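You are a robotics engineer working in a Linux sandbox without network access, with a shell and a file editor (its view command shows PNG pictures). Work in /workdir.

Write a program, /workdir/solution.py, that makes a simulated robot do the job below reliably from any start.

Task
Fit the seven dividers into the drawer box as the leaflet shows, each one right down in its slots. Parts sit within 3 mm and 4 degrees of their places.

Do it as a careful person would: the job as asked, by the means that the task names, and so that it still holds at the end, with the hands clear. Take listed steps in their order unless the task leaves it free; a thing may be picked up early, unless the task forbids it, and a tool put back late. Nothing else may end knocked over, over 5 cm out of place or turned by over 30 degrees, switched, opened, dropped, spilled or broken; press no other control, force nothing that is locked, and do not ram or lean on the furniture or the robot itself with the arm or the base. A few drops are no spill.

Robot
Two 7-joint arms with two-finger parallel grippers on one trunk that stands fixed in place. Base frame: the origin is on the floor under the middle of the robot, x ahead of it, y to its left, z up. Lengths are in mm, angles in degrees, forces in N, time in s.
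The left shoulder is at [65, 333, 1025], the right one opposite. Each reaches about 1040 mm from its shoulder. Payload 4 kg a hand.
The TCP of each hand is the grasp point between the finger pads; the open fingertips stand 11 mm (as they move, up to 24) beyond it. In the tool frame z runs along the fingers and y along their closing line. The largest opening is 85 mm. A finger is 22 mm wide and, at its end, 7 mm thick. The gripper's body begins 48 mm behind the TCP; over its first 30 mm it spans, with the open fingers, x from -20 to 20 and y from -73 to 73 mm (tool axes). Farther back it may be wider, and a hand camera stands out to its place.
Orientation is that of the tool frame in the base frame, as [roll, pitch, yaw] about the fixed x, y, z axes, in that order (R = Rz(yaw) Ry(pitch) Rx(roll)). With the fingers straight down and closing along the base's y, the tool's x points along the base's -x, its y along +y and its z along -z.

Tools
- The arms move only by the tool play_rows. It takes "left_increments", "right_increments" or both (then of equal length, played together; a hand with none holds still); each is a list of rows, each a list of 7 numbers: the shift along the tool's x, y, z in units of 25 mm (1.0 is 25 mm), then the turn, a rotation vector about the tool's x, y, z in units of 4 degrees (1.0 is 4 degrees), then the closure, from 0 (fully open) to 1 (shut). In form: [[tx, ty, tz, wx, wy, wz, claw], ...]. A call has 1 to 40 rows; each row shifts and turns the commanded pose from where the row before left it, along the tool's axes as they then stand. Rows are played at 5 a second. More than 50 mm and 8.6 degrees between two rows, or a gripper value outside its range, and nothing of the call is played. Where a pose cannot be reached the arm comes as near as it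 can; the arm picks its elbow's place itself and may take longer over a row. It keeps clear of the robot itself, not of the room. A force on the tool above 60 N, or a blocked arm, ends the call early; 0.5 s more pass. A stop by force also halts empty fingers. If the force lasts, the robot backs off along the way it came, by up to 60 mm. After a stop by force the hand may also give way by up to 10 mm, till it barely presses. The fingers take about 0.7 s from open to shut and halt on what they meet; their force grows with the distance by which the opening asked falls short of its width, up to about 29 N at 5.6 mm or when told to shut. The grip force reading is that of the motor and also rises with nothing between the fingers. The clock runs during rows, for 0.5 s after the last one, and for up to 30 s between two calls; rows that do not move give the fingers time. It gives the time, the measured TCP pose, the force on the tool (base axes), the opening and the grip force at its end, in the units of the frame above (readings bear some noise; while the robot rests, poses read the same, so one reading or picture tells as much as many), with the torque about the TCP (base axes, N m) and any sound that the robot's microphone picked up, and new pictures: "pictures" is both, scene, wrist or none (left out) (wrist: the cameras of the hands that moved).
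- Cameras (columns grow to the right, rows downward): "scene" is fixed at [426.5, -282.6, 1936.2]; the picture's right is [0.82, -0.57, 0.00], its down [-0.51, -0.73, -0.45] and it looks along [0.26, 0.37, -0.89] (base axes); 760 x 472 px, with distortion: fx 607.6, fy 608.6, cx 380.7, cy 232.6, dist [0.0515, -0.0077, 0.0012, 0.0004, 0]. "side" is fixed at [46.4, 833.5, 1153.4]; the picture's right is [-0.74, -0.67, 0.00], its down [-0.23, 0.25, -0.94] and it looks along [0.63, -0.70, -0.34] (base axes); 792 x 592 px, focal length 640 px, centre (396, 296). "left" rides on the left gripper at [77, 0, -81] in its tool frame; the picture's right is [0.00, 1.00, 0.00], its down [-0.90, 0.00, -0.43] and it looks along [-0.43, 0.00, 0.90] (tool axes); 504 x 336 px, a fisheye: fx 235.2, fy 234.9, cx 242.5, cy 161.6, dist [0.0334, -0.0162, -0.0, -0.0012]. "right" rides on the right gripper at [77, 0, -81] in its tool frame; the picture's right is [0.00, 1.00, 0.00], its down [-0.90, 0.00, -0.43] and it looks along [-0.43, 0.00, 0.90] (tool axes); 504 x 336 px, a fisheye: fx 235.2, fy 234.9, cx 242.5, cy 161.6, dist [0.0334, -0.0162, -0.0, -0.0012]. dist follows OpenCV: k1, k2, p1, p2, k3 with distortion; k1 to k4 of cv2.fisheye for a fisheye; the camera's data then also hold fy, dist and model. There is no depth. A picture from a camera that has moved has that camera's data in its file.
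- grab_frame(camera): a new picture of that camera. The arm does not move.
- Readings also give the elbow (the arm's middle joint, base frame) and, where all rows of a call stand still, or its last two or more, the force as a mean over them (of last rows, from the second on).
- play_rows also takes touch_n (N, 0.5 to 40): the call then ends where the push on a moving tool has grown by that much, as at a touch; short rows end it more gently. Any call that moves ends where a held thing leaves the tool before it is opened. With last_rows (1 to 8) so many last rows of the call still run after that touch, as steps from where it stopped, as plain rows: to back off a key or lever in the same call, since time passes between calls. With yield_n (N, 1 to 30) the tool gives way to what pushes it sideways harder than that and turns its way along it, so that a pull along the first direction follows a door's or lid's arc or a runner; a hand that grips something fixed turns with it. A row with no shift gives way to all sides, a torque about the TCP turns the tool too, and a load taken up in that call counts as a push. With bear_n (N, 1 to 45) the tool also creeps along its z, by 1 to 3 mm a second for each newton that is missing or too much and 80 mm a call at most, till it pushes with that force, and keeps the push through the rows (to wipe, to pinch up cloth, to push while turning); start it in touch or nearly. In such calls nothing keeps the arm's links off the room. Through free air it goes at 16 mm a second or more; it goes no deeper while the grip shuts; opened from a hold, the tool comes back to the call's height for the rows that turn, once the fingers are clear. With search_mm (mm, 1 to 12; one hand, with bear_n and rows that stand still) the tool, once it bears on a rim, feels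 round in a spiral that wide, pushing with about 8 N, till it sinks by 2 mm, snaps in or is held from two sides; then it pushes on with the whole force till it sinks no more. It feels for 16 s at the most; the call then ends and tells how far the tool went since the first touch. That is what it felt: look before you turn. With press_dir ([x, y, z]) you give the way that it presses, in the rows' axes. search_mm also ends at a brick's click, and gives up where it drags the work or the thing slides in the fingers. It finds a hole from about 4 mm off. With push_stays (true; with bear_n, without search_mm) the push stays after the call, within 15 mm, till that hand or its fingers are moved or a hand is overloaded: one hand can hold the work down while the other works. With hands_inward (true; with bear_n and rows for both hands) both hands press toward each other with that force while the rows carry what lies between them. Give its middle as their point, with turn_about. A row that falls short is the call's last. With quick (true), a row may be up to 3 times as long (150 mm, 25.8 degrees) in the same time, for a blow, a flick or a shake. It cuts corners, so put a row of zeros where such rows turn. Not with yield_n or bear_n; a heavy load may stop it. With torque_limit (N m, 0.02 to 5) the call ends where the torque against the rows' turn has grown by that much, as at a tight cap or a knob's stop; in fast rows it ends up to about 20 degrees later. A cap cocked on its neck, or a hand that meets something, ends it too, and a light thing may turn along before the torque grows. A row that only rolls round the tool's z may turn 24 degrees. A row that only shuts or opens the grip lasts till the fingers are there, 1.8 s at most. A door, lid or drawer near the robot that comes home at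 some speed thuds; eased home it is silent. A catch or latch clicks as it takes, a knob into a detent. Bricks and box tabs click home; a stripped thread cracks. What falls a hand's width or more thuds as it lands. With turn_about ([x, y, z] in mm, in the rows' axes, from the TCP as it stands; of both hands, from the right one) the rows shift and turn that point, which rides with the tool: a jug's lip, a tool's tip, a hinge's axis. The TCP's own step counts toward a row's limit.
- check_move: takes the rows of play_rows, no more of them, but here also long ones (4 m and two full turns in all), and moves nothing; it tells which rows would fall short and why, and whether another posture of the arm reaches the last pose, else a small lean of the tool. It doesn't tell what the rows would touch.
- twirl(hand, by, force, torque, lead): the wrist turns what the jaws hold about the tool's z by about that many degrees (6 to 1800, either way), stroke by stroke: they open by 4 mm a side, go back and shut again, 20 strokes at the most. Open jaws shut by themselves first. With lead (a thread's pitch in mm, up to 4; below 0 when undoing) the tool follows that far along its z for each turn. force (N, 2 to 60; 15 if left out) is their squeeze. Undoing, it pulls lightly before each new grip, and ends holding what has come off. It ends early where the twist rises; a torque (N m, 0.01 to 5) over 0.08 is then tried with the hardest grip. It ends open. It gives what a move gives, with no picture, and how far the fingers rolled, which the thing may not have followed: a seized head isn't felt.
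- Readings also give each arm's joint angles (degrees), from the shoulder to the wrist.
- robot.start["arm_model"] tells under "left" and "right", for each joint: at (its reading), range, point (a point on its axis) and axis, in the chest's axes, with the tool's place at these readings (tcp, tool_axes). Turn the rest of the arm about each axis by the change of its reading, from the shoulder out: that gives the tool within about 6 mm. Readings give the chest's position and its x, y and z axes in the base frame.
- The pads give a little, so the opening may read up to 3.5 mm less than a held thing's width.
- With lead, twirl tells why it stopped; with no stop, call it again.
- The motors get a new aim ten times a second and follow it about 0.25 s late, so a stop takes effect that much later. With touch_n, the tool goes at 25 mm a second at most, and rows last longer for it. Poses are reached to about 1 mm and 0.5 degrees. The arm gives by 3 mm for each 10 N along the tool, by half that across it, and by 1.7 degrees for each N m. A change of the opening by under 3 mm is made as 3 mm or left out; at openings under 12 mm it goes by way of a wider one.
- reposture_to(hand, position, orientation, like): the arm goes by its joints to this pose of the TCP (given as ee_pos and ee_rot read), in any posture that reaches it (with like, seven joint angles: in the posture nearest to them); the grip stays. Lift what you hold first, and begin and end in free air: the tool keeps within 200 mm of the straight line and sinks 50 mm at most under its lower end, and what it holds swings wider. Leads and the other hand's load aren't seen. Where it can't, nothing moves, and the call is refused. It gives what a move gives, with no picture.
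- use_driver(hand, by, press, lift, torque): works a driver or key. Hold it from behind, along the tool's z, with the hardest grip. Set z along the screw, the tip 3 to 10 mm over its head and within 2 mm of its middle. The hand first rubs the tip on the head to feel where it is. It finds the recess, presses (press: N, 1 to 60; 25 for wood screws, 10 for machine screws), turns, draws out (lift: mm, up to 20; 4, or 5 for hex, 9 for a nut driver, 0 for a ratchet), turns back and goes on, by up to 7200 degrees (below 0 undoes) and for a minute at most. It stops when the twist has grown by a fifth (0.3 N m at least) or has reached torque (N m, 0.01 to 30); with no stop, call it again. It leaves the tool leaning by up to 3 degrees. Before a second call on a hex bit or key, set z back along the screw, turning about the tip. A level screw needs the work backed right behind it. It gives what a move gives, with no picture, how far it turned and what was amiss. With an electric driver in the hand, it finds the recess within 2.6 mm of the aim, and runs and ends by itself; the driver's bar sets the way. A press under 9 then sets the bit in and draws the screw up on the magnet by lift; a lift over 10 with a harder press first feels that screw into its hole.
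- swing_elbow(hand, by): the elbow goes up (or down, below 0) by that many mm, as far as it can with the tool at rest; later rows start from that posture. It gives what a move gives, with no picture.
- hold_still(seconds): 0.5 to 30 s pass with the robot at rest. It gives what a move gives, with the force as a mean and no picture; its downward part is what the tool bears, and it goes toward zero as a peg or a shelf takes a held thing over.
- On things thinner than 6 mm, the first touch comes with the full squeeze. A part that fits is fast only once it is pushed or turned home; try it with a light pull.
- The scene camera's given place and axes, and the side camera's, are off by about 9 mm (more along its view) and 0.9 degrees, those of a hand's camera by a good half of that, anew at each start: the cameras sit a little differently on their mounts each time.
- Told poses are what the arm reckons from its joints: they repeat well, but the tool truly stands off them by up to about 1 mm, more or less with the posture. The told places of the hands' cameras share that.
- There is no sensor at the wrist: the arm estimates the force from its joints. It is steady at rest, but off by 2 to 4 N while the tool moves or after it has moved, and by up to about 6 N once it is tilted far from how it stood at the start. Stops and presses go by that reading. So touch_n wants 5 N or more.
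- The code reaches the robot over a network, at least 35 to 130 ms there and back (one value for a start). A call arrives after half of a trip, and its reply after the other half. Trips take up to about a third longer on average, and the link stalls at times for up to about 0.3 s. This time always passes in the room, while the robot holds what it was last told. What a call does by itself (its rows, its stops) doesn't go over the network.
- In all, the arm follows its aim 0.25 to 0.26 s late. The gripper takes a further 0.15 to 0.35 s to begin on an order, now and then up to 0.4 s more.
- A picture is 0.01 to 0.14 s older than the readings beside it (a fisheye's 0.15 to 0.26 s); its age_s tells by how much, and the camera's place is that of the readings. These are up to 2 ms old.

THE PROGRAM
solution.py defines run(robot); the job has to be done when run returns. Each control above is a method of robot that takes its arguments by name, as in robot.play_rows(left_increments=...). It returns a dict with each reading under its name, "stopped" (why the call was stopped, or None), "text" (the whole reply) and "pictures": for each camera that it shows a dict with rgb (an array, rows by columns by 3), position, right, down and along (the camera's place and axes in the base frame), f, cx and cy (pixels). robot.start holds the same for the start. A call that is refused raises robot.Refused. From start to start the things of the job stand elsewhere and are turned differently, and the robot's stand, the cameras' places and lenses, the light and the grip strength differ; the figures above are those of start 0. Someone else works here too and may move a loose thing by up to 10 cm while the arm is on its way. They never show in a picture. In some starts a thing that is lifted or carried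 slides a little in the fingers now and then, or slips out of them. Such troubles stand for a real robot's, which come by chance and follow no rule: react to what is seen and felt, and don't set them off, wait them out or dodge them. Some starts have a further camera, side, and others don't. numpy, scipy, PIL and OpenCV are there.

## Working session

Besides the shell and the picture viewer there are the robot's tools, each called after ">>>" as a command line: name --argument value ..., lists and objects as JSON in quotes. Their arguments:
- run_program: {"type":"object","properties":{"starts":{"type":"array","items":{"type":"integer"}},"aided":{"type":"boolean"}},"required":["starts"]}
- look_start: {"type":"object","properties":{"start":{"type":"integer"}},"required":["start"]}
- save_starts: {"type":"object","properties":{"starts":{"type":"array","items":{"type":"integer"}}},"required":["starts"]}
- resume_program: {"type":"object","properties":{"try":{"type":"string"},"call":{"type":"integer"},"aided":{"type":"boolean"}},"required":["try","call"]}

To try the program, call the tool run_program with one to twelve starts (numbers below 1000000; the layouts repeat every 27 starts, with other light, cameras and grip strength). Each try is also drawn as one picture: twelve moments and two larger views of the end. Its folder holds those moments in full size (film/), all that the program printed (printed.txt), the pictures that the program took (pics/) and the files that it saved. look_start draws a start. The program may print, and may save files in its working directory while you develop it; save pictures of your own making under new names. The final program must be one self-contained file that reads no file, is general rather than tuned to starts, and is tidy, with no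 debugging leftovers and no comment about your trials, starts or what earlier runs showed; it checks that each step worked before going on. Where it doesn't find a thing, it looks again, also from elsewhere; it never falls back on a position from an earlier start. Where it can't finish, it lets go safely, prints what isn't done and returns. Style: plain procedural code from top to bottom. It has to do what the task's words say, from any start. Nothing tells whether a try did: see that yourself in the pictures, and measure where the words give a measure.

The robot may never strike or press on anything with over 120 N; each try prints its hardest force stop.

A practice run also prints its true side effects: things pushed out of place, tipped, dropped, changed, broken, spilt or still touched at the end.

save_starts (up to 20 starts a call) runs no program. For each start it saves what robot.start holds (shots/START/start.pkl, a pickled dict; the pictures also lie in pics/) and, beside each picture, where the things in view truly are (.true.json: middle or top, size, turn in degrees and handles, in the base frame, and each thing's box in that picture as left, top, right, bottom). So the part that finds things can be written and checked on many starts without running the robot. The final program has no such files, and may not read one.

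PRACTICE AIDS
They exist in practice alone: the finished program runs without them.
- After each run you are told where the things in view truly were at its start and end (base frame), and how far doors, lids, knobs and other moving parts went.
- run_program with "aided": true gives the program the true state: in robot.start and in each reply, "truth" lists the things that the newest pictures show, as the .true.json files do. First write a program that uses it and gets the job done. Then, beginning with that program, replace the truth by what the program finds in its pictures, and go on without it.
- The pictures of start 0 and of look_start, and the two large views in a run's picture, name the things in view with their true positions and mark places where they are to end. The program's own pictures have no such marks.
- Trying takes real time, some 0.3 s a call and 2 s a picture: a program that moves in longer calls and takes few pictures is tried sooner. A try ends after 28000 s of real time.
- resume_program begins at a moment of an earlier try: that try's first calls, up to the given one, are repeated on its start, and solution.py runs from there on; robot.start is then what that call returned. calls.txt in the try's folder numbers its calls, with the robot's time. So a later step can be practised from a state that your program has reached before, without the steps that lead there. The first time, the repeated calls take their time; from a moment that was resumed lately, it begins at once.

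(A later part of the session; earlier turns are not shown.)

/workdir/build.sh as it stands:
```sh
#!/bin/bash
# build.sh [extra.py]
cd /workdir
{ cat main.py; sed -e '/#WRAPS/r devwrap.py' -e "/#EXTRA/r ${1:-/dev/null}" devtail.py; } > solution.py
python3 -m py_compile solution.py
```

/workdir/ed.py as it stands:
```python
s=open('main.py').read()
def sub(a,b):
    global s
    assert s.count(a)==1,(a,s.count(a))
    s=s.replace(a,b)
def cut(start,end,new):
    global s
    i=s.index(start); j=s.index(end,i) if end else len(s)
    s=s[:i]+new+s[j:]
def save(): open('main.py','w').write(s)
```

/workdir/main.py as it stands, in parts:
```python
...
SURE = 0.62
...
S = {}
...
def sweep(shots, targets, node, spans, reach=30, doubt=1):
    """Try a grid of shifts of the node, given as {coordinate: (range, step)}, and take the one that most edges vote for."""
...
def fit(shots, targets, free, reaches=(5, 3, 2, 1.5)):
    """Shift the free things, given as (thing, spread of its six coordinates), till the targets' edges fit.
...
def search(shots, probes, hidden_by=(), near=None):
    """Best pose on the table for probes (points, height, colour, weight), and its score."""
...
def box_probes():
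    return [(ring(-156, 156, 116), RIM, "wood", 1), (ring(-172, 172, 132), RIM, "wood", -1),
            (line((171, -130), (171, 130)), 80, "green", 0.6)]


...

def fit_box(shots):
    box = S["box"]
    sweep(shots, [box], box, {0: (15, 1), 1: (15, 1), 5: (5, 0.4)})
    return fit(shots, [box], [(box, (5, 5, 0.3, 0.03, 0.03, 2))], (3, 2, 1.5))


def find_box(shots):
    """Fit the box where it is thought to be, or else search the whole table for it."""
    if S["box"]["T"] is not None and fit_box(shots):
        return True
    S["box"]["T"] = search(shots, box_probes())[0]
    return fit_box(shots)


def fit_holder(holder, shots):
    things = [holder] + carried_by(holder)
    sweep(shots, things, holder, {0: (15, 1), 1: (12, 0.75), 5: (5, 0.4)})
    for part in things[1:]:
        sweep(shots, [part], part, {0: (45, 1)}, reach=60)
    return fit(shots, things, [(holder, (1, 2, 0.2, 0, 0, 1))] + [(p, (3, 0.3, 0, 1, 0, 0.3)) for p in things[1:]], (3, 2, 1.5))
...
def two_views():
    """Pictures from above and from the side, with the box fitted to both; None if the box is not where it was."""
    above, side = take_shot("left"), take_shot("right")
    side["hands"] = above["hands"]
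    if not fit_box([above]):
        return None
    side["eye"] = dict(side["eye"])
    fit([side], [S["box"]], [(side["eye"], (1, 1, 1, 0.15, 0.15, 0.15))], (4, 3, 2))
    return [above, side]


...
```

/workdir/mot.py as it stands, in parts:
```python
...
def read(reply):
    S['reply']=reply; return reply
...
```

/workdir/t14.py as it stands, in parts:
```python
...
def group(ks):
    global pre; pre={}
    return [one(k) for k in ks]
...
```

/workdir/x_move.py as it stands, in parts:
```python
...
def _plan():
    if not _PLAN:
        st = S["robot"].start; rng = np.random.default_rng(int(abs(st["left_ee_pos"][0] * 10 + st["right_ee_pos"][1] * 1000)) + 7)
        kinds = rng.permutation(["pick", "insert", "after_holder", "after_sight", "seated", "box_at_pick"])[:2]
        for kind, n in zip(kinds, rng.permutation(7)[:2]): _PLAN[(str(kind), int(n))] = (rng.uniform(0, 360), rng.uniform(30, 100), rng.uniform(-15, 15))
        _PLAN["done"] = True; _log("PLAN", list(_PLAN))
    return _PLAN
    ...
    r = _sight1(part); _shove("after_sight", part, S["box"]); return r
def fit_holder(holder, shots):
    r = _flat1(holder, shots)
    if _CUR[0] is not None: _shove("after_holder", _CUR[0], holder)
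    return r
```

>>> run_program --starts '[1,7,9,12,16,20]' --aided true

```text
start 1: the program ran to its end; ended at 1439 s after 680 calls; force stops 0; side effects: none; picture: runs/022_start1/film.png
truly, at the start (base frame, mm): drawer box middle [710.0, 261.0, 760.0], turned -93.0 degrees; dark long divider middle [757.0, 505.0, 755.0], turned 8.0 degrees; light long divider middle [751.0, 547.0, 755.0], turned 8.0 degrees; cross divider middle [708.0, -6.0, 755.0], turned -5.0 degrees; cross divider middle [701.0, -90.0, 755.0], turned -5.0 degrees; bridge divider middle [745.0, 588.0, 755.0], turned 8.0 degrees; dark short divider middle [698.0, -131.0, 755.0], turned -5.0 degrees; light short divider middle [705.0, -48.0, 755.0], turned -5.0 degrees; narrow divider holder middle [751.0, 547.0, 733.0], turned -82.0 degrees; wide divider holder middle [703.0, -69.0, 733.0], turned -95.0 degrees
truly, at the end (base frame, mm): drawer box middle [708.0, 262.0, 760.0], turned -93.0 degrees; dark long divider middle [664.0, 285.0, 749.0], turned -93.0 degrees; light long divider middle [740.0, 282.0, 749.0], turned -93.0 degrees; cross divider middle [714.0, 358.0, 749.0], turned -3.0 degrees; cross divider middle [707.0, 238.0, 749.0], turned -3.0 degrees; bridge divider middle [708.0, 398.0, 749.0], turned -3.0 degrees; dark short divider middle [698.0, -131.0, 755.0], turned -5.0 degrees; light short divider middle [600.0, 598.0, 743.0], turned -90.0 degrees; narrow divider holder middle [751.0, 547.0, 733.0], turned -82.0 degrees
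Not done: light long divider, dark long divider, first cross divider, bridge divider, light short divider, dark short divider

start 7: the program ran to its end; ended at 722 s after 312 calls; force stops 0; side effects: none; picture: runs/022_start7/film.png
truly, at the start (base frame, mm): drawer box middle [739.0, 239.0, 760.0], turned -85.0 degrees; dark long divider middle [714.0, 491.0, 755.0], turned -4.0 degrees; light long divider middle [717.0, 533.0, 755.0], turned -4.0 degrees; cross divider middle [716.0, -24.0, 755.0], turned 4.0 degrees; cross divider middle [722.0, -108.0, 755.0], turned 4.0 degrees; bridge divider middle [719.0, 575.0, 755.0], turned -4.0 degrees; dark short divider middle [725.0, -150.0, 755.0], turned 4.0 degrees; light short divider middle [719.0, -66.0, 755.0], turned 4.0 degrees; wide divider holder middle [720.0, -87.0, 733.0], turned -86.0 degrees
truly, at the end (base frame, mm): drawer box middle [739.0, 239.0, 760.0], turned -85.0 degrees; dark long divider middle [693.0, 256.0, 749.0], turned -85.0 degrees; light long divider middle [768.0, 262.0, 749.0], turned -85.0 degrees; cross divider middle [732.0, 334.0, 749.0], turned 5.0 degrees; cross divider middle [742.0, 215.0, 749.0], turned 5.0 degrees; bridge divider middle [721.0, 374.0, 749.0], turned 5.0 degrees; dark short divider middle [675.0, 154.0, 750.0], turned 5.0 degrees; light short divider middle [801.0, 280.0, 749.0], turned 5.0 degrees; narrow divider holder middle [717.0, 532.0, 733.0], turned -94.0 degrees
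All seven dividers are down in their slots.

start 9: the program ran to its end; ended at 609 s after 267 calls; force stops 0; side effects: none; picture: runs/022_start9/film.png
truly, at the start (base frame, mm): drawer box middle [720.0, 237.0, 760.0], turned -97.0 degrees; dark long divider middle [737.0, 503.0, 755.0], turned -1.0 degrees; light long divider middle [738.0, 545.0, 755.0], turned -1.0 degrees; cross divider middle [740.0, -31.0, 755.0], turned -10.0 degrees; cross divider middle [726.0, -114.0, 755.0], turned -10.0 degrees; bridge divider middle [738.0, 587.0, 755.0], turned -1.0 degrees; dark short divider middle [719.0, -155.0, 755.0], turned -10.0 degrees; light short divider middle [733.0, -72.0, 755.0], turned -10.0 degrees; wide divider holder middle [730.0, -93.0, 733.0], turned -100.0 degrees; narrow divider holder middle [738.0, 545.0, 733.0], turned -91.0 degrees
truly, at the end (base frame, mm): drawer box middle [720.0, 236.0, 760.0], turned -97.0 degrees; dark long divider middle [679.0, 263.0, 749.0], turned -97.0 degrees; light long divider middle [753.0, 253.0, 749.0], turned -97.0 degrees; cross divider middle [732.0, 331.0, 749.0], turned -7.0 degrees; cross divider middle [717.0, 212.0, 749.0], turned -7.0 degrees; bridge divider middle [730.0, 372.0, 749.0], turned -7.0 degrees; dark short divider middle [639.0, 166.0, 749.0], turned -7.0 degrees; light short divider middle [790.0, 264.0, 749.0], turned -7.0 degrees; narrow divider holder middle [738.0, 545.0, 733.0], turned -91.0 degrees
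All seven dividers are down in their slots.

start 12: the program ran to its end; ended at 631 s after 303 calls; force stops 0; side effects: none; picture: runs/022_start12/film.png
truly, at the start (base frame, mm): drawer box middle [726.0, 222.0, 760.0], turned -83.0 degrees; dark long divider middle [763.0, 520.0, 755.0], turned 13.0 degrees; light long divider middle [753.0, 561.0, 755.0], turned 13.0 degrees; cross divider middle [684.0, -22.0, 755.0], turned -8.0 degrees; cross divider middle [673.0, -106.0, 755.0], turned -8.0 degrees; bridge divider middle [743.0, 601.0, 755.0], turned 13.0 degrees; dark short divider middle [667.0, -147.0, 755.0], turned -8.0 degrees; light short divider middle [678.0, -64.0, 755.0], turned -8.0 degrees; wide divider holder middle [675.0, -85.0, 733.0], turned -98.0 degrees; narrow divider holder middle [753.0, 561.0, 733.0], turned -77.0 degrees
truly, at the end (base frame, mm): drawer box middle [728.0, 223.0, 760.0], turned -84.0 degrees; dark long divider middle [681.0, 238.0, 749.0], turned -84.0 degrees; light long divider middle [755.0, 246.0, 749.0], turned -84.0 degrees; cross divider middle [717.0, 318.0, 749.0], turned 6.0 degrees; cross divider middle [731.0, 198.0, 749.0], turned 6.0 degrees; bridge divider middle [706.0, 357.0, 749.0], turned 7.0 degrees; dark short divider middle [666.0, 136.0, 750.0], turned 6.0 degrees; light short divider middle [788.0, 265.0, 749.0], turned 7.0 degrees; narrow divider holder middle [753.0, 561.0, 733.0], turned -77.0 degrees
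All seven dividers are down in their slots.

start 16: the program ran to its end; ended at 852 s after 375 calls; force stops 0; side effects: none; picture: runs/022_start16/film.png
truly, at the start (base frame, mm): drawer box middle [735.0, 207.0, 760.0], turned -167.0 degrees; dark long divider middle [719.0, 502.0, 755.0], turned -11.0 degrees; light long divider middle [726.0, 543.0, 755.0], turned -11.0 degrees; cross divider middle [723.0, -29.0, 755.0], turned -8.0 degrees; cross divider middle [712.0, -112.0, 755.0], turned -8.0 degrees; bridge divider middle [734.0, 584.0, 755.0], turned -11.0 degrees; dark short divider middle [706.0, -154.0, 755.0], turned -8.0 degrees; light short divider middle [718.0, -71.0, 755.0], turned -8.0 degrees; narrow divider holder middle [726.0, 543.0, 733.0], turned -101.0 degrees; wide divider holder middle [715.0, -91.0, 733.0], turned -98.0 degrees
truly, at the end (base frame, mm): drawer box middle [654.0, 209.0, 760.0], turned -113.0 degrees; dark long divider middle [621.0, 246.0, 749.0], turned -113.0 degrees; light long divider middle [690.0, 216.0, 749.0], turned -113.0 degrees; cross divider middle [692.0, 297.0, 750.0], turned -23.0 degrees; cross divider middle [644.0, 187.0, 749.0], turned -23.0 degrees; bridge divider middle [701.0, 337.0, 749.0], turned -23.0 degrees; dark short divider middle [556.0, 165.0, 749.0], turned -24.0 degrees; light short divider middle [728.0, 217.0, 749.0], turned -23.0 degrees; narrow divider holder middle [726.0, 543.0, 733.0], turned -101.0 degrees
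All seven dividers are down in their slots.

start 20: the program ran to its end; ended at 805 s after 350 calls; force stops 0; side effects: none; picture: runs/022_start20/film.png
truly, at the start (base frame, mm): drawer box middle [780.0, 225.0, 760.0], turned 161.0 degrees; dark long divider middle [738.0, 495.0, 755.0], turned -9.0 degrees; light long divider middle [744.0, 536.0, 755.0], turned -9.0 degrees; cross divider middle [748.0, -35.0, 755.0], turned 1.0 degrees; cross divider middle [749.0, -119.0, 755.0], turned 1.0 degrees; bridge divider middle [751.0, 578.0, 755.0], turned -9.0 degrees; dark short divider middle [749.0, -161.0, 755.0], turned 1.0 degrees; light short divider middle [748.0, -77.0, 755.0], turned 1.0 degrees; narrow divider holder middle [744.0, 536.0, 733.0], turned -99.0 degrees
truly, at the end (base frame, mm): drawer box middle [659.0, 206.0, 760.0], turned -115.0 degrees; dark long divider middle [627.0, 244.0, 749.0], turned -115.0 degrees; light long divider middle [695.0, 212.0, 749.0], turned -115.0 degrees; cross divider middle [700.0, 293.0, 750.0], turned -25.0 degrees; cross divider middle [649.0, 184.0, 750.0], turned -25.0 degrees; bridge divider middle [711.0, 332.0, 749.0], turned -25.0 degrees; dark short divider middle [560.0, 165.0, 750.0], turned -25.0 degrees; light short divider middle [733.0, 211.0, 749.0], turned -25.0 degrees; narrow divider holder middle [744.0, 536.0, 733.0], turned -99.0 degrees
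All seven dividers are down in their slots.
```

```bash
cd /workdir && python3 lg2.py 022 && grep -v "truth" runs/022_start1/log.txt | awk -F'|' '$1>230' | cut -c1-230 | head -150
```

```text
start1 [1, 1, 1, 1, 1, -5, -3, -5, -4, -2, -2] survey 
  104 INJ ('pick',2) [690.8   5.9  -7.4] 107:pick False [ -7.4  -0.  -24.8] [ 44.  49.  32.  82. -31.  32 survey 
  216 INJ ('insert',5) [663.2 310.6 -85.3] 222:sight False 0.78 [ -0.    1.9 103.7  -0.1  -0.1   0.1] 225:sight False 0.78 [  0.2   2.5 118.3  -0.1  -0.1  -0.1] 228:sight False 0.78 [  0.2   2.5 133.2  -0.1  -0.1  -0.4] 231:sight False 0.78 [  6.4  12.1 147.8  -0.1  -0.1   0.2] 234:sight False 0.78 [  6.4  11.2 162.4  -0.   -0.1   0.4] 237:sight False 0.78 [  6.3  23.  177.   -0.1  -0.1   0.1] 247:put_back True survey 276:touch 292:touch 301:touch 309:sight False 0.61 [ 1.7  0.2 37.7 -0.1 -0.1  0.2] 312:sight False 0.57 [ 1.8  0.1 75.1 -0.1 -0.1  0.2] 321:touch 324:put_back True survey 362:touch 365:sight False 0.61 [ 5.2 -0.2 74.5 -0.  -0.2  0.1] 368:sight False 0.57 [ 4.8 -0.2 89.2 -0.  -0.2 -0. ] 377:sight False 0.59 [ 0.1  1.8 37.9 -0.  -0.2 -0. ] 380:sight False 0.60 [-0.   2.  75.1 -0.  -0.2  0.1] 392:put_back True survey 418:touch 440:touch 449:touch 452:sight False 0.43 [11.2  0.6 76.   0.3 -1.2  0.2] 461:touch 464:put_back True survey 514:touch 517:sight False 0.54 [ 6.4  0.7 75.  -0.   0.   0.2] 520:sight False 0.54 [ 6.3  0.6 90.  -0.1  0.   0.1] 528:sight False 0.60 [ 1.2 -1.4 38.1 -0.  -0.2  0.1] 537:touch 540:put_back True survey 567:touch 576:touch 579:sight False 0.45 [ 9.8  1.  75.7  0.  -1.   0.2] 582:sight False 0.56 [10.8  1.1 90.8  0.  -1.   0.3] 585:sight False 0.44 [ 11.3   0.9 106.   -0.   -1.    0.3] 588:sight False 0.61 [ 11.6   1.2 120.6  -0.   -1.    0.2] 596:touch 599:put_back True survey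 633:sight False 0.54 [ -0.3   0.6 103.6   0.1   0.3   0. ] 636:sight False 0.50 [ -0.3   0.6 118.9   0.1   0.3  -0. ] 639:sight False 0.43 [ -0.5   0.6 134.4   0.1   0.3   0.1] 642:sight False 0.36 [ -0.3   0.6 149.3   0.1   0.3   0. ] 662:touch 671:touch 673:lay_down None
start12 [1, 2, 2, 3, 1, 1, 1] survey 
  91 INJ ('box_at_pick',1) [748.5 258.1 -84.3] 106:touch 152:touch 
  176 INJ ('insert',3) [675.2 208.1 -90.5] 182:sight False 0.97 [-17.2 -15.9 103.9  -0.2   0.2  -5.2] 191:sight False 0.79 [ 1.8  0.5 41.1 -0.2 -0.1 -0.1]
start16 [1, 1, 1, 1, -1, 1, 1, 1] survey drag[662,228,-114] 
  129 INJ ('insert',2) [ 641.3  315.8 -115.6] 135:sight False 1.00 [  5.7   1.2 103.7  -0.1   0.1  -1.7] 138:sight False 1.00 [  3.    5.5 118.8  -0.1   0.1  -2.1] 141:sight False 1.00 [  1.6   6.3 133.6  -0.1   0.1  -1.3] 144:sight False 1.00 [  1.9  10.2 148.9  -0.1   0.1  -2.5] 147:sight False 1.00 [  2.9  13.4 163.5  -0.1   0.1  -2.7] 150:sight False 1.00 [ -0.6  14.  178.1  -0.1   0.1  -2. ] 161:put_back True survey 
  243 INJ ('after_sight',4) [623.5 239.4 -99.6] 246:touch 249:sight False 0.86 [ 0.6  0.8 74.9 -0.1 -0.2 -0.6] 252:sight False 0.86 [-1.4 -1.1 89.4 -0.1 -0.2 -0.1] 255:sight False 0.86 [ -3.2  -2.2 104.2  -0.1  -0.2  -0. ] 258:sight False 0.86 [ -4.8  -4.2 118.6  -0.1  -0.2  -0.2] 261:sight False 0.86 [ -6.4  -5.3 133.8  -0.1  -0.2  -0.5] 272:put_back True survey
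start20 [1, 1, 1, -1, 1, 1, 1, 1] survey drag[667,226,-115] 
  118 INJ ('after_holder',2) [ 768.4 -108.1   -2.3] 122:pick False [ -2.1  -0.4 -25. ] [ 47.  68.  47.  45. -37.  56 survey 
  184 INJ ('after_sight',3) [ 647.4  274.7 -103.2] 187:touch 190:sight False 0.94 [ 0.4 -0.3 74.9 -0.1 -0.  -0.1] 193:sight False 0.94 [ 1.1 -0.4 89.  -0.1 -0.  -0. ] 196:sight False 0.94 [  0.2   0.1 103.9  -0.1  -0.    0.3] 199:sight False 0.94 [ -0.7   0.1 119.   -0.1  -0.    0.3] 202:sight False 0.94 [ -1.6   1.1 133.6  -0.1  -0.    0.4] 213:put_back True survey
start7 [1, 1, 1, 1, 1, 1, 1] survey 
  41 INJ ('box_at_pick',0) [722.8 324.9 -70.6] 54:sight False 0.93 [  0.6   0.8 104.2  -0.2  -0.    0.1] 57:sight False 0.93 [ -0.    0.9 119.   -0.2  -0.    0.2] 60:sight False 0.93 [ -1.1   1.8 133.9  -0.2  -0.    0.3] 63:sight False 0.93 [ -2.    2.  148.8  -0.2  -0.    0.6] 66:sight False 0.93 [ -1.2   2.2 163.5  -0.2  -0.    0.6] 69:sight False 0.93 [ -1.9   2.6 178.2  -0.2  -0.    0.8] 77:touch 80:put_back True survey 
  263 INJ ('pick',6) [680.9 -73.9  -2.5] 266:pick False [ -2.3  -0.1 -25. ] [ 61.  67.  52.  50. -37.  56 survey
start9 [1, 1, 1, 1, 1, 1, 1] survey 
  128 INJ ('pick',3) [ 755.7 -106.2  -24.2] 131:pick False [-23.9  -0.3 -25.2] [ 46.  66.  37.  42. -35.  53 survey 
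  227 INJ ('seated',5) [ 702.6  253.1 -103.2]
231|529|   fit#76 box 0.37 | [-0.1 -1.  -0.  -0.  -0.   0.2]
231|529| sight light short divider False 0.78 [  6.4  12.1 147.8  -0.1  -0.1   0.2]
234|531|   fit#77 box 0.36 | [-0.8  0.5  0.   0.  -0.  -0.1]
234|531| sight light short divider False 0.78 [  6.4  11.2 162.4  -0.   -0.1   0.4]
237|533|   fit#78 box 0.39 | [ 1.   0.3 -0.   0.  -0.   0.2]
237|533| sight light short divider False 0.78 [  6.3  23.  177.   -0.1  -0.1   0.1]
238|535| insert light short divider False
241|542| reposture  True right [ 420. -480. 1000.] [-28.   5.  13. 116. -30.  50.  78.]
243|548|   fit#79 holder 0.81 dark short  0.70 | [ 0.3  0.1  0.   0.   0.  -0.1] [-0.1 -0.1  0.   0.3  0.   0.1]
247|560| put_back light short divider True
253|575|   fit#80 box 0.64 | [-4.9 -1.5 -0.   0.  -0.  -2.7]
253|575| find_box  True
253|575| search  (array([704., -68.,  -6.]), 0.7)
257|586|   fit#81 holder 0.90 light short 0.93 dark short  0.99 | [-0.4 -0.3  0.   0.   0.   0.3] [ 0.3 -0.   0.  -0.5  0.  -0.1] [-0.  -0.1  0.  -0.5  0.   0. ]
257|586| check_direction light short divider True
257|586| check_direction dark short divider True
257|586| map_table  True
257|586| survey  True
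260|594|   fit#82 holder 0.88 light short 0.83 dark short  0.98 | [-0.1 -0.1 -0.   0.   0.  -0.1] [ 0.  -0.1  0.   1.5  0.  -0.1] [ 0.1 -0.   0.   0.3 -0.  -0.1]
262|600| take light short divider True left 5.9 [-0.1 -0.  22.5] [2.0, 0.4, 1.3]
263|600|   fit#83 light short 0.95 | [-0.3 -0.   0.8 -0.   0.  -0. ]
263|600| droop light short divider -0.8 0.95
264|603|   fit#84 light short 0.64 | [-0.2  0.1  0.1 -0.  -0.   0.1]
264|603| droop light short divider -0.1 0.64
264|603| pick light short divider True [ -5.3   0.2 -25. ] [ 50.  57.  37.  59. -24.  48. -16.]
270|616|   fit#85 box 0.70 | [ 0.2  0.1 -0.1  0.   0.  -0.1]
270|616|   fit#86 box 0.57 | [ 0.5 -0.9  0.1  0.   0.1 -0. ]
270|616|   fit#87 box 0.63 light short 0.82 | [ 0.1 -0.  -0.   0.   0.   0. ] [-0. -0. -0. -0.  0.  0.] [ 0.4 -0.2  0.4 -0.2 -0.1  0.1]
270|616| sight light short divider True 0.82 [ 11.1  -0.4 104.7  -0.4  -0.1   0.4]
272|622| settle  [-0.4 -0.  52.9  0.1 -0.  -0.1]
275|624|   fit#88 box 0.69 | [-0.  -0.1  0.1  0.  -0.  -0. ]
275|624|   fit#89 box 0.52 | [ 0.5 -0.6  0.1  0.   0.1  0. ]
275|624|   fit#90 box 0.62 light short 0.92 | [-0. -0.  0.  0.  0.  0.] [ 0.  -0.1  0.4 -0.   0.  -0. ] [ 1.3  0.  -0.2 -0.1  0.3 -0. ]
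275|624| sight light short divider True 0.92 [ 9.3  0.1 38.2  0.1  0.  -0. ]
276|624| STOP row 8 (left hand): the force on the tool changed by as much as was asked ([699.1, 297.9, 795.1], [3.1, 2.2, 1.0])
279|631|   fit#91 box 0.75 | [ 0.3 -0.  -0.1  0.   0.   0.2]
279|631|   fit#92 box 0.59 | [ 0.3 -0.6 -0.   0.   0.1  0. ]
279|631|   fit#93 box 0.68 light short 0.90 | [ 0.1 -0.  -0.   0.   0.   0. ] [-0.1 -0.  -0.1 -0.   0.  -0. ] [ 0.3 -0.  -0.6 -0.1  0.2  0.1]
279|631| sight light short divider True 0.90 [13.4 -0.3 76.1 -0.  -1.  -0.2]
283|639| settle  [-0.1  0.5 53.1 -0.1 -0.1 -0.2]
286|641|   fit#94 box 0.76 | [ 0.1 -0.4  0.2  0.  -0.  -0.1]
286|641|   fit#95 box 0.52 | [ 0.2 -0.4 -0.1 -0.   0.1  0.1]
286|641|   fit#96 box 0.66 light short 0.76 | [ 0. -0.  0.  0. -0.  0.] [ 0.  -0.   0.2 -0.   0.   0. ] [ 0.6  0.1  0.4 -0.1  0.6  0.1]
286|641| sight light short divider True 0.76 [ 4.5  1.2 47.7 -0.3  1.5 -0.1]
289|645|   fit#97 box 0.79 | [-0.1 -0.  -0.   0.   0.  -0. ]
289|645|   fit#98 box 0.59 | [ 0.3 -0.4 -0.2  0.   0.1  0.1]
289|645|   fit#99 box 0.70 light short 0.87 | [ 0.1 -0.  -0.   0.   0.   0. ] [-0. -0. -0. -0.  0.  0.] [-0.  -0.1  0.2 -0.1  0.5 -0.2]
289|645| sight light short divider True 0.87 [ 3.1  1.2 73.3 -0.2  7.6 -0.3]
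291|651| settle  [ 1.1  0.2 53.2  0.1  0.2  0.2]
292|651| STOP row 7 (left hand): the force on the tool changed by as much as was asked ([684.4, 298.3, 815.7], [0.7, 1.7, 2.0])
295|655|   fit#100 box 0.89 | [-0.2 -0.1 -0.   0.   0.  -0. ]
295|655|   fit#101 box 0.54 | [ 0.2 -0.3  0.1  0.   0.1  0.1]
295|655|   fit#102 box 0.74 light short 0.81 | [ 0. -0. -0.  0.  0.  0.] [-0.2 -0.  -0.  -0.   0.  -0. ] [-0.   0.   0.2  0.   0.8 -0. ]
295|655| sight light short divider True 0.81 [ 2.   0.4 74.2  0.1  1.9  0.2]
297|659| settle  [ 1.8  0.1 53.3 -0.3  0.1  0.1]
300|662|   fit#103 box 0.72 | [ 0.2 -0.5  0.1  0.  -0.  -0. ]
300|662|   fit#104 box 0.60 | [ 0.1 -0.2  0.2 -0.   0.1  0. ]
300|662|   fit#105 box 0.67 light short 0.86 | [ 0. -0.  0. -0.  0.  0.] [-0.1 -0.1  0.1 -0.   0.  -0. ] [ 0.3  0.1 -1.2  0.   0.   0.1]
300|662| sight light short divider True 0.86 [ 3.5  0.9 42.  -0.2 -0.   0.2]
301|662| STOP row 11 (left hand): the force on the tool changed by as much as was asked ([690.0, 298.9, 792.4], [0.2, -0.4, 1.7])
304|669|   fit#106 box 0.85 | [-0.3  0.4 -0.2 -0.   0.   0. ]
304|669|   fit#107 box 0.55 | [ 0.3 -0.4  0.1  0.   0.1  0.1]
304|669|   fit#108 box 0.72 light short 0.56 | [ 0.1 -0.  -0.   0.   0.   0. ] [-0.  -0.   0.1 -0.   0.   0. ] [ 2.   0.2 -0.8  0.1 -0.3  0. ]
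304|669|   fit#109 box 0.72 light short 0.63 | [ 0. -0.  0.  0.  0.  0.] [-0.  -0.   0.1 -0.   0.  -0. ] [ 0.   0.3 -0.7  0.1  0.2  0.1]
304|669| sight light short divider True 0.63 [ 5.4  0.8 78.  -0.1 -5.3  0.1]
306|675| settle  [ 1.  -0.4 52.5 -0.1 -0.1  0.2]
309|677|   fit#110 box 0.71 | [-0.1 -0.2  0.2  0.  -0.  -0.1]
309|677|   fit#111 box 0.56 | [ 0.1 -0.4  0.1 -0.   0.1  0. ]
309|677|   fit#112 box 0.65 light short 0.61 | [ 0.1 -0.1  0.1 -0.   0.   0. ] [ 0.  -0.   0.5 -0.   0.1 -0. ] [ 0.8  0.3 -1.1  0.   0.4  0.1]
309|677|   fit#113 box 0.66 light short 0.61 | [ 0. -0.  0. -0.  0.  0.] [ 0.   0.   0.5 -0.1  0.1 -0. ] [ 0.5  0.2 -0.8  0.   0.4  0. ]
309|677| sight light short divider False 0.61 [ 1.7  0.2 37.7 -0.1 -0.1  0.2]
312|682|   fit#114 box 0.76 | [-0.   0.3 -0.1  0.   0.   0.1]
312|682|   fit#115 box 0.58 | [ 0.2 -0.4 -0.1  0.   0.1  0. ]
312|682|   fit#116 box 0.68 light short 0.57 | [ 0.1 -0.  -0.   0.   0.   0. ] [-0.1 -0.  -0.  -0.   0.   0. ] [-0.2  0.2 -0.6 -0.   1.1  0. ]
312|682|   fit#117 box 0.68 light short 0.57 | [ 0. -0. -0.  0.  0.  0.] [-0.1 -0.  -0.1 -0.   0.   0. ] [-0.2  0.2 -0.6 -0.   1.1  0. ]
312|682| sight light short divider False 0.57 [ 1.8  0.1 75.1 -0.1 -0.1  0.2]
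313|686| insert light short divider False
317|695| reposture  True right [ 420. -480. 1000.] [-26.   5.  14. 116. -30.  50.  79.]
320|701|   fit#118 holder 0.82 dark short  0.92 | [ 0.1 -0.3  0.   0.   0.   0.2] [-0.2 -0.1 -0.  -0.  -0.   0. ]
321|701| STOP row 16 (left hand): the force on the tool changed by as much as was asked ([705.0, -47.8, 798.1], [1.3, 0.4, 2.7])
324|711| put_back light short divider True
330|726|   fit#119 box 0.77 | [-0.6 -0.5 -0.1 -0.  -0.  -0.2]
330|726| find_box  True
330|726| search  (array([692., -64.,   0.]), 0.63)
334|738|   fit#120 holder 0.87 light short 0.66 dark short  0.99 | [-0.1 -1.2 -0.1  0.   0.  -0. ] [-1.3 -0.   0.  -0.3  0.   0.1] [-0.1 -0.   0.  -0.5  0.  -0. ]
334|738| check_direction light short divider True
334|738| check_direction dark short divider True
334|738| map_table  True
334|738| survey  True
337|746|   fit#121 holder 0.86 light short 0.66 dark short  0.97 | [-0.1 -0.1  0.   0.   0.  -0.1] [ 0.4 -0.2 -0.   1.  -0.  -0. ] [-0.  -0.2 -0.   0.4 -0.  -0.1]
339|752| take light short divider True left 5.9 [-0.9  0.2 21.9] [2.0, -0.4, 2.8]
340|752|   fit#122 light short 0.36 | [ 0.   0.  -0.1 -0.   0.  -0.1]
340|752| droop light short divider 2.1 0.36
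341|755|   fit#123 light short 0.43 | [ 0.1  0.   1.3  0.   0.  -0. ]
341|755| droop light short divider 4.7 0.43
341|755| pick light short divider True [ -4.6   0.  -24.8] [ 48.  56.  29.  59. -16.  48. -22.]
347|767|   fit#124 box 0.77 | [ 0.2 -0.5 -0.   0.   0.   0.1]
347|767|   fit#125 box 0.57 | [ 0.  -0.6 -0.2  0.   0.1  0. ]
347|767|   fit#126 box 0.67 light short 0.57 | [ 0.1  0.  -0.   0.   0.   0. ] [-0.1 -0.1 -0.1 -0.   0.   0. ] [-0.5 -0.   0.  -0.1 -0.2 -0.1]
347|767|   fit#127 box 0.66 light short 0.86 | [ 0.1  0.  -0.   0.   0.   0. ] [-0.1 -0.1 -0.2 -0.   0.   0. ] [ 0.8  0.   0.1 -0.1 -0.  -0.1]
347|767| sight light short divider True 0.86 [-16.4   0.3 104.3  -0.1   0.   -0.2]
350|776| settle  [-0.4 -0.2 53.5 -0.1  0.  -0.2]
353|778|   fit#128 box 0.74 | [ 0.3  0.2  0.2  0.  -0.  -0.1]
353|778|   fit#129 box 0.55 | [ 0.5 -0.4 -0.2  0.   0.1  0.1]
353|778|   fit#130 box 0.65 light short 0.96 | [ 0.1 -0.   0.   0.  -0.   0. ] [ 0.2 -0.   0.2 -0.   0.   0.1] [ 0.3  0.  -0.9 -0.1  0.6 -0. ]
353|778| sight light short divider True 0.96 [ 4.3  1.3 44.7 -0.2  6.8  0.3]
356|782|   fit#131 box 0.78 | [-0.3  0.1 -0.1  0.   0.  -0.1]
356|782|   fit#132 box 0.54 | [ 0.4 -0.4 -0.   0.   0.1  0.1]
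356|782|   fit#133 box 0.68 light short 0.84 | [ 0.1 -0.  -0.   0.   0.   0.1] [ 0.1 -0.1  0.1 -0.   0.   0.1] [ 0.1 -0.1 -0.1 -0.  -0.1 -0. ]
356|782| sight light short divider True 0.84 [ 3.7  1.8 80.8 -0.2  6.5  0.3]
358|788| settle  [ 0.7 -0.1 52.9  0.   0.1  0. ]
361|790|   fit#134 box 0.78 | [ 0.1 -0.5  0.  -0.  -0.   0.2]
361|790|   fit#135 box 0.52 | [ 0.5 -0.3  0.1 -0.   0.1  0.1]
361|790|   fit#136 box 0.65 light short 0.75 | [ 0.1 -0.   0.   0.   0.   0. ] [ 0.1 -0.1  0.2 -0.   0.   0. ] [ 0.1  0.1  0.2 -0.1  0.1  0.1]
361|790| sight light short divider True 0.75 [ 2.8 -0.1 43.2 -0.  -0.2  0. ]
362|790| STOP row 11 (left hand): the force on the tool changed by as much as was asked ([704.2, 296.8, 792.2], [2.2, 2.6, 2.1])
365|797|   fit#137 box 0.78 | [-0.3  0.1 -0.1  0.   0.  -0.1]
365|797|   fit#138 box 0.54 | [ 0.3 -0.4 -0.1  0.   0.1  0.1]
365|797|   fit#139 box 0.67 light short 0.57 | [ 0.1 -0.  -0.   0.   0.   0. ] [ 0.1 -0.   0.1 -0.   0.   0. ] [-0.3  0.3  1.7 -0.   0.4  0.1]
365|797|   fit#140 box 0.68 light short 0.61 | [ 0.1 -0.   0.   0.   0.   0. ] [ 0.1 -0.   0.1 -0.   0.   0. ] [-0.3  0.3  1.6 -0.1  0.3  0.1]
365|797| sight light short divider False 0.61 [ 5.2 -0.2 74.5 -0.  -0.2  0.1]
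368|801|   fit#141 box 0.79 | [-0.2  0.3 -0.1 -0.   0.   0. ]
368|801|   fit#142 box 0.55 | [ 0.5 -0.5 -0.1 -0.   0.1  0.1]
368|801|   fit#143 box 0.68 light short 0.45 | [ 0.1 -0.  -0.   0.   0.   0. ] [-0.  -0.1  0.  -0.   0.   0. ] [ 1.3  0.2 -0.4 -0.1  0.8  0. ]
368|801|   fit#144 box 0.68 light short 0.57 | [ 0.1 -0.  -0.   0.   0.   0. ] [ 0.1 -0.1  0.1 -0.   0.   0. ] [ 0.4  0.2  0.  -0.1 -0.1  0. ]
368|801| sight light short divider False 0.57 [ 4.8 -0.2 89.2 -0.  -0.2 -0. ]
371|805|   fit#145 box 0.80 | [-0.1 -0.   0.1  0.   0.  -0.1]
371|805|   fit#146 box 0.54 | [ 0.3 -0.4 -0.1 -0.   0.1  0.1]
371|805|   fit#147 box 0.67 light short 0.56 | [ 0.1 -0.   0.   0.   0.   0. ] [ 0.  -0.1  0.  -0.   0.   0. ] [-0.3  0.1 -0.3 -0.1 -0.1  0. ]
371|805|   fit#148 box 0.67 light short 0.62 | [ 0. -0. -0.  0.  0.  0.] [-0.1 -0.1 -0.1 -0.   0.   0. ] [ 0.3 -0.   0.6 -0.1  0.1 -0. ]
371|805| sight light short divider True 0.62 [ 8.9 -0.3 95.9 -0.1  1.2  0. ]
374|813| settle  [-0.4  1.  53.  -0.  -0.2  0. ]
377|815|   fit#149 box 0.74 | [ 0.3 -0.   0.1 -0.  -0.  -0. ]
377|815|   fit#150 box 0.54 | [ 0.6 -0.3 -0.4 -0.   0.1  0.1]
377|815|   fit#151 box 0.64 light short 0.58 | [ 0. -0.  0. -0. -0.  0.] [-0.  -0.1  0.  -0.   0.   0. ] [ 0.8 -0.  -1.7  0.   0.6 -0. ]
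377|815|   fit#152 box 0.63 light short 0.59 | [ 0. -0.  0. -0. -0.  0.] [ 0.1 -0.   0.2 -0.   0.   0. ] [ 0.6 -0.1 -0.1  0.   0.4 -0. ]
377|815| sight light short divider False 0.59 [ 0.1  1.8 37.9 -0.  -0.2 -0. ]
380|820|   fit#153 box 0.73 | [-0.4  0.1 -0.  -0.  -0.  -0.2]
380|820|   fit#154 box 0.53 | [ 0.3 -0.4 -0.2 -0.   0.1  0.1]
380|820|   fit#155 box 0.64 light short 0.62 | [ 0.1 -0.   0.   0.   0.   0.1] [ 0.1 -0.1  0.1 -0.   0.   0. ] [-0.1 -0.  -0.9 -0.   1.  -0. ]
380|820|   fit#156 box 0.64 light short 0.60 | [ 0. -0.  0.  0.  0.  0.] [ 0.  -0.   0.1 -0.   0.   0. ] [-0.   0.  -0.8 -0.   0.8 -0. ]
380|820| sight light short divider False 0.60 [-0.   2.  75.1 -0.  -0.2  0.1]
381|824| insert light short divider False
385|833| reposture  True right [ 420. -480. 1000.] [-29.   5.  11. 116. -30.  50.  78.]
388|838|   fit#157 holder 0.92 dark short  0.94 | [-0.2 -0.2  0.   0.   0.  -0.2] [ 0.3 -0.1  0.  -0.2 -0.  -0. ]
392|850| put_back light short divider True
398|865|   fit#158 box 0.78 | [-0.5  0.3 -0.1 -0.  -0.  -0.1]
398|865| find_box  True
398|865| search  (array([704., -68.,  -6.]), 0.69)
402|876|   fit#159 holder 0.91 light short 0.95 dark short  0.98 | [-0.3 -0.1  0.   0.   0.   0.4] [-0.2  0.4  0.  -0.8  0.   0.2] [-0.2 -0.1  0.  -0.4  0.   0. ]
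```

View /workdir/runs/022_start1/film.png

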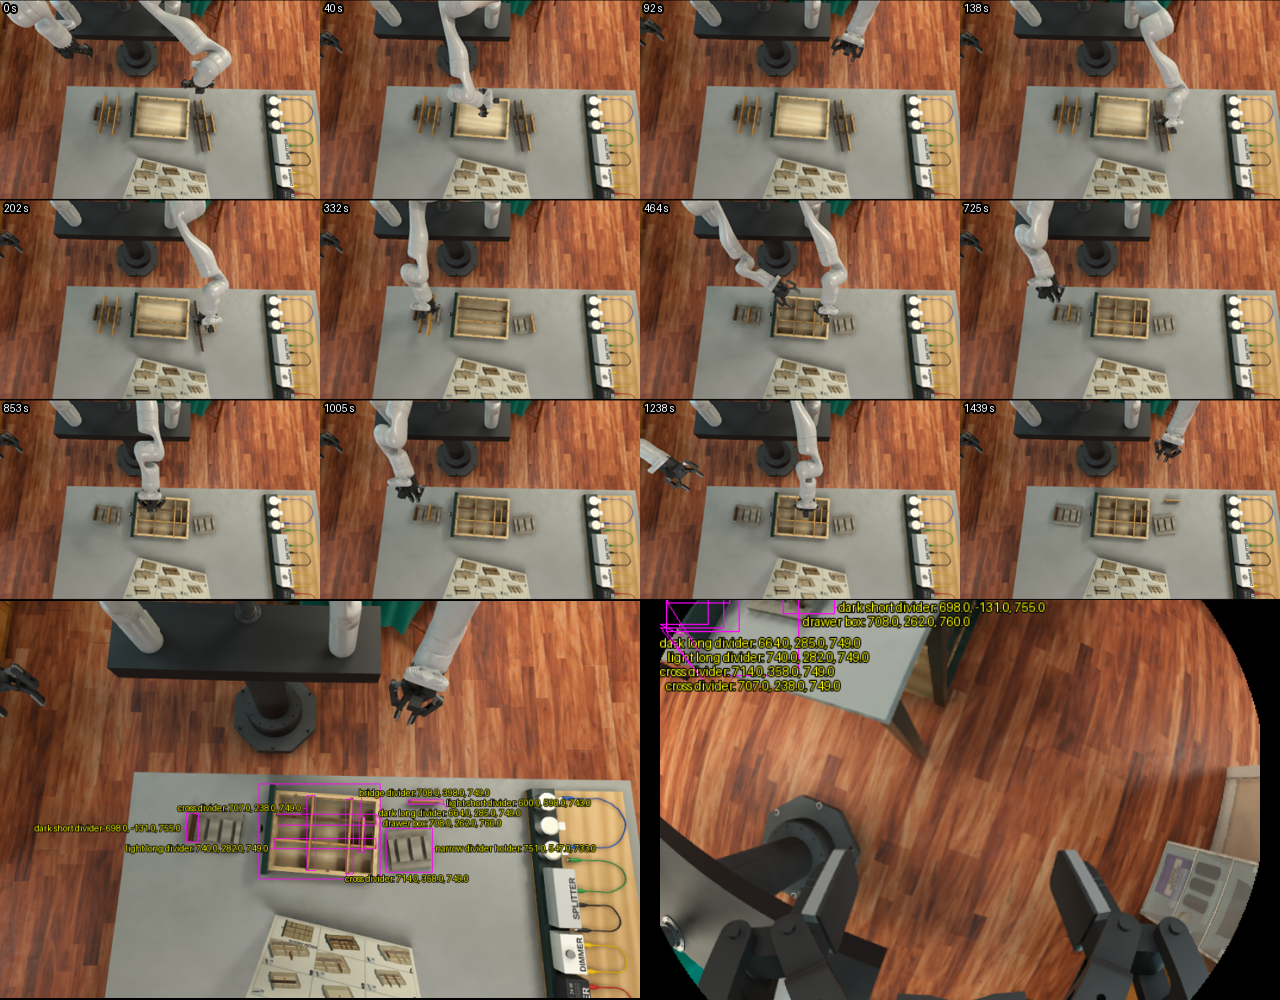

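```bash
cd /workdir && cat > t20.py <<'EOF'
import re,glob,numpy as np,collections
A=collections.defaultdict(list)
for d in sorted(glob.glob('runs/0[12][0-9]_start*')):
    n=int(d[5:8])
    if n<17 or n>20: continue
    try: L=open(d+'/log.txt').read().split('\n')
    except: continue
    L=[l for l in L if 'truth' not in l]
    for i,l in enumerate(L):
        m=re.search(r'fit#\d+ box (\d\.\d+) \| \[[^\]]*\]$',l)
        if m:
            nxt=L[i+1] if i+1<len(L) else ''
            prev=L[i-1]
            if 'find_box' in nxt: k='find_box'
            elif re.search(r'fit#\d+ box \d\.\d+ \| \[[^\]]*\]$',nxt) and nxt.split('|')[0]==l.split('|')[0]: k='left'
            elif re.search(r'fit#\d+ box \d\.\d+ \| \[[^\]]*\]$',prev) and prev.split('|')[0]==l.split('|')[0]: k='right'
            else: k='other'
            A[k].append((float(m.group(1)),d[5:],l.split('|')[0]))
for k,v in A.items():
    x=np.array([a[0] for a in v]); print(k,len(x),np.percentile(x,[0,0.2,1,5,25,50,95]).round(2),sorted(v)[:8])
EOF
python3 t20.py; grep -h "find_box" -B1 runs/022_start*/log.txt runs/021_start*/log.txt | grep "fit#" | sed 's/.*box //' | cut -c1-4 | sort | tr '\n' ' '
```

```text
find_box 91 [0.51 0.54 0.66 0.71 0.92 0.95 0.98] [(0.51, '017_start26', '716'), (0.68, '017_start10', '86'), (0.69, '017_start10', '64'), (0.7, '017_start15', '97'), (0.71, '017_start10', '75'), (0.71, '017_start10', '96'), (0.76, '017_start15', '65'), (0.77, '017_start15', '87')]
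other 19 [0.   0.03 0.17 0.83 0.96 0.97 0.99] [(0.0, '017_start26', '716'), (0.92, '017_start8', '23'), (0.93, '020_start8', '46'), (0.95, '020_start16', '45'), (0.96, '017_start21', '23'), (0.97, '017_start16', '23'), (0.97, '017_start19', '23'), (0.97, '017_start26', '23')]
left 552 [0.78 0.8  0.84 0.88 0.93 0.96 0.99] [(0.78, '020_start10', '108'), (0.8, '020_start10', '97'), (0.82, '020_start24', '297'), (0.82, '020_start8', '316'), (0.84, '017_start21', '257'), (0.84, '019_start105', '219'), (0.84, '020_start10', '373'), (0.85, '017_start7', '237')]
right 544 [0.79 0.79 0.82 0.88 0.93 0.95 0.98] [(0.79, '017_start19', '99'), (0.79, '019_start105', '41'), (0.8, '020_start19', '101'), (0.81, '019_start100', '73'), (0.81, '019_start108', '81'), (0.82, '019_start102', '79'), (0.82, '019_start110', '56'), (0.83, '019_start107', '78')]
0.64 0.71 0.74 0.77 0.78 0.79 0.79 0.80 0.91 0.91 0.92 0.92 0.92 0.92 0.93 0.93 0.93 0.93 0.93 0.93 0.93 0.94 0.94 0.94 0.94 0.94 0.95 0.95 0.95 0.95 0.96 0.96 0.96 0.96 0.96 0.96 0.96 0.96 0.96 0.96 0.96 0.96 0.96 0.96 0.96 0.96 0.97 0.97 0.97 0.97 0.97 0.97 0.97 0.98 0.98 0.98 0.98 0.98 0.98 0.98 0.98 
```

```bash
cd /workdir && cat > e3.py <<'EOF'
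from ed import *
cut('def fit_box(shots):','def fit_holder(','''def fit_box(shots):
    box, kept = S["box"], S["box"]["T"]
    sweep(shots, [box], box, {0: (15, 1), 1: (15, 1), 5: (5, 0.4)})
    if not fit(shots, [box], [(box, (5, 5, 0.3, 0.03, 0.03, 2))], (3, 2, 1.5)):
        box["T"] = kept
    return box["T"] is not kept


def find_box(shots):
    """Fit the box where it is thought to be; where that leaves doubt, search the whole table for a better fit."""
    box = S["box"]
    if not fit_box(shots) or box["agree"] < 0.9:
        first, box["T"] = dict(box), search(shots, box_probes())[0]
        if not fit_box(shots) or box["agree"] < first["agree"]:
            box.update(first)
    return box["agree"] > SURE


''')
sub('''    side["hands"] = above["hands"]
    if not fit_box([above]):
        return None
    side["eye"] = dict(side["eye"])
    fit([side], [S["box"]], [(side["eye"], (1, 1, 1, 0.15, 0.15, 0.15))], (4, 3, 2))
    return [above, side]
''','''    side["hands"], side["eye"] = above["hands"], dict(side["eye"])
    found = fit_box([above]) and fit([side], [S["box"]], [(side["eye"], (1, 1, 1, 0.15, 0.15, 0.15))], (4, 3, 2))
    return [above, side] if found else None
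''')
save()
EOF
python3 e3.py && sed -i 's/\* 1000)) + 7)/* 1000)) + 7)/' x_move.py && ./build.sh x_move.py && echo ok
```

```text
ok
```

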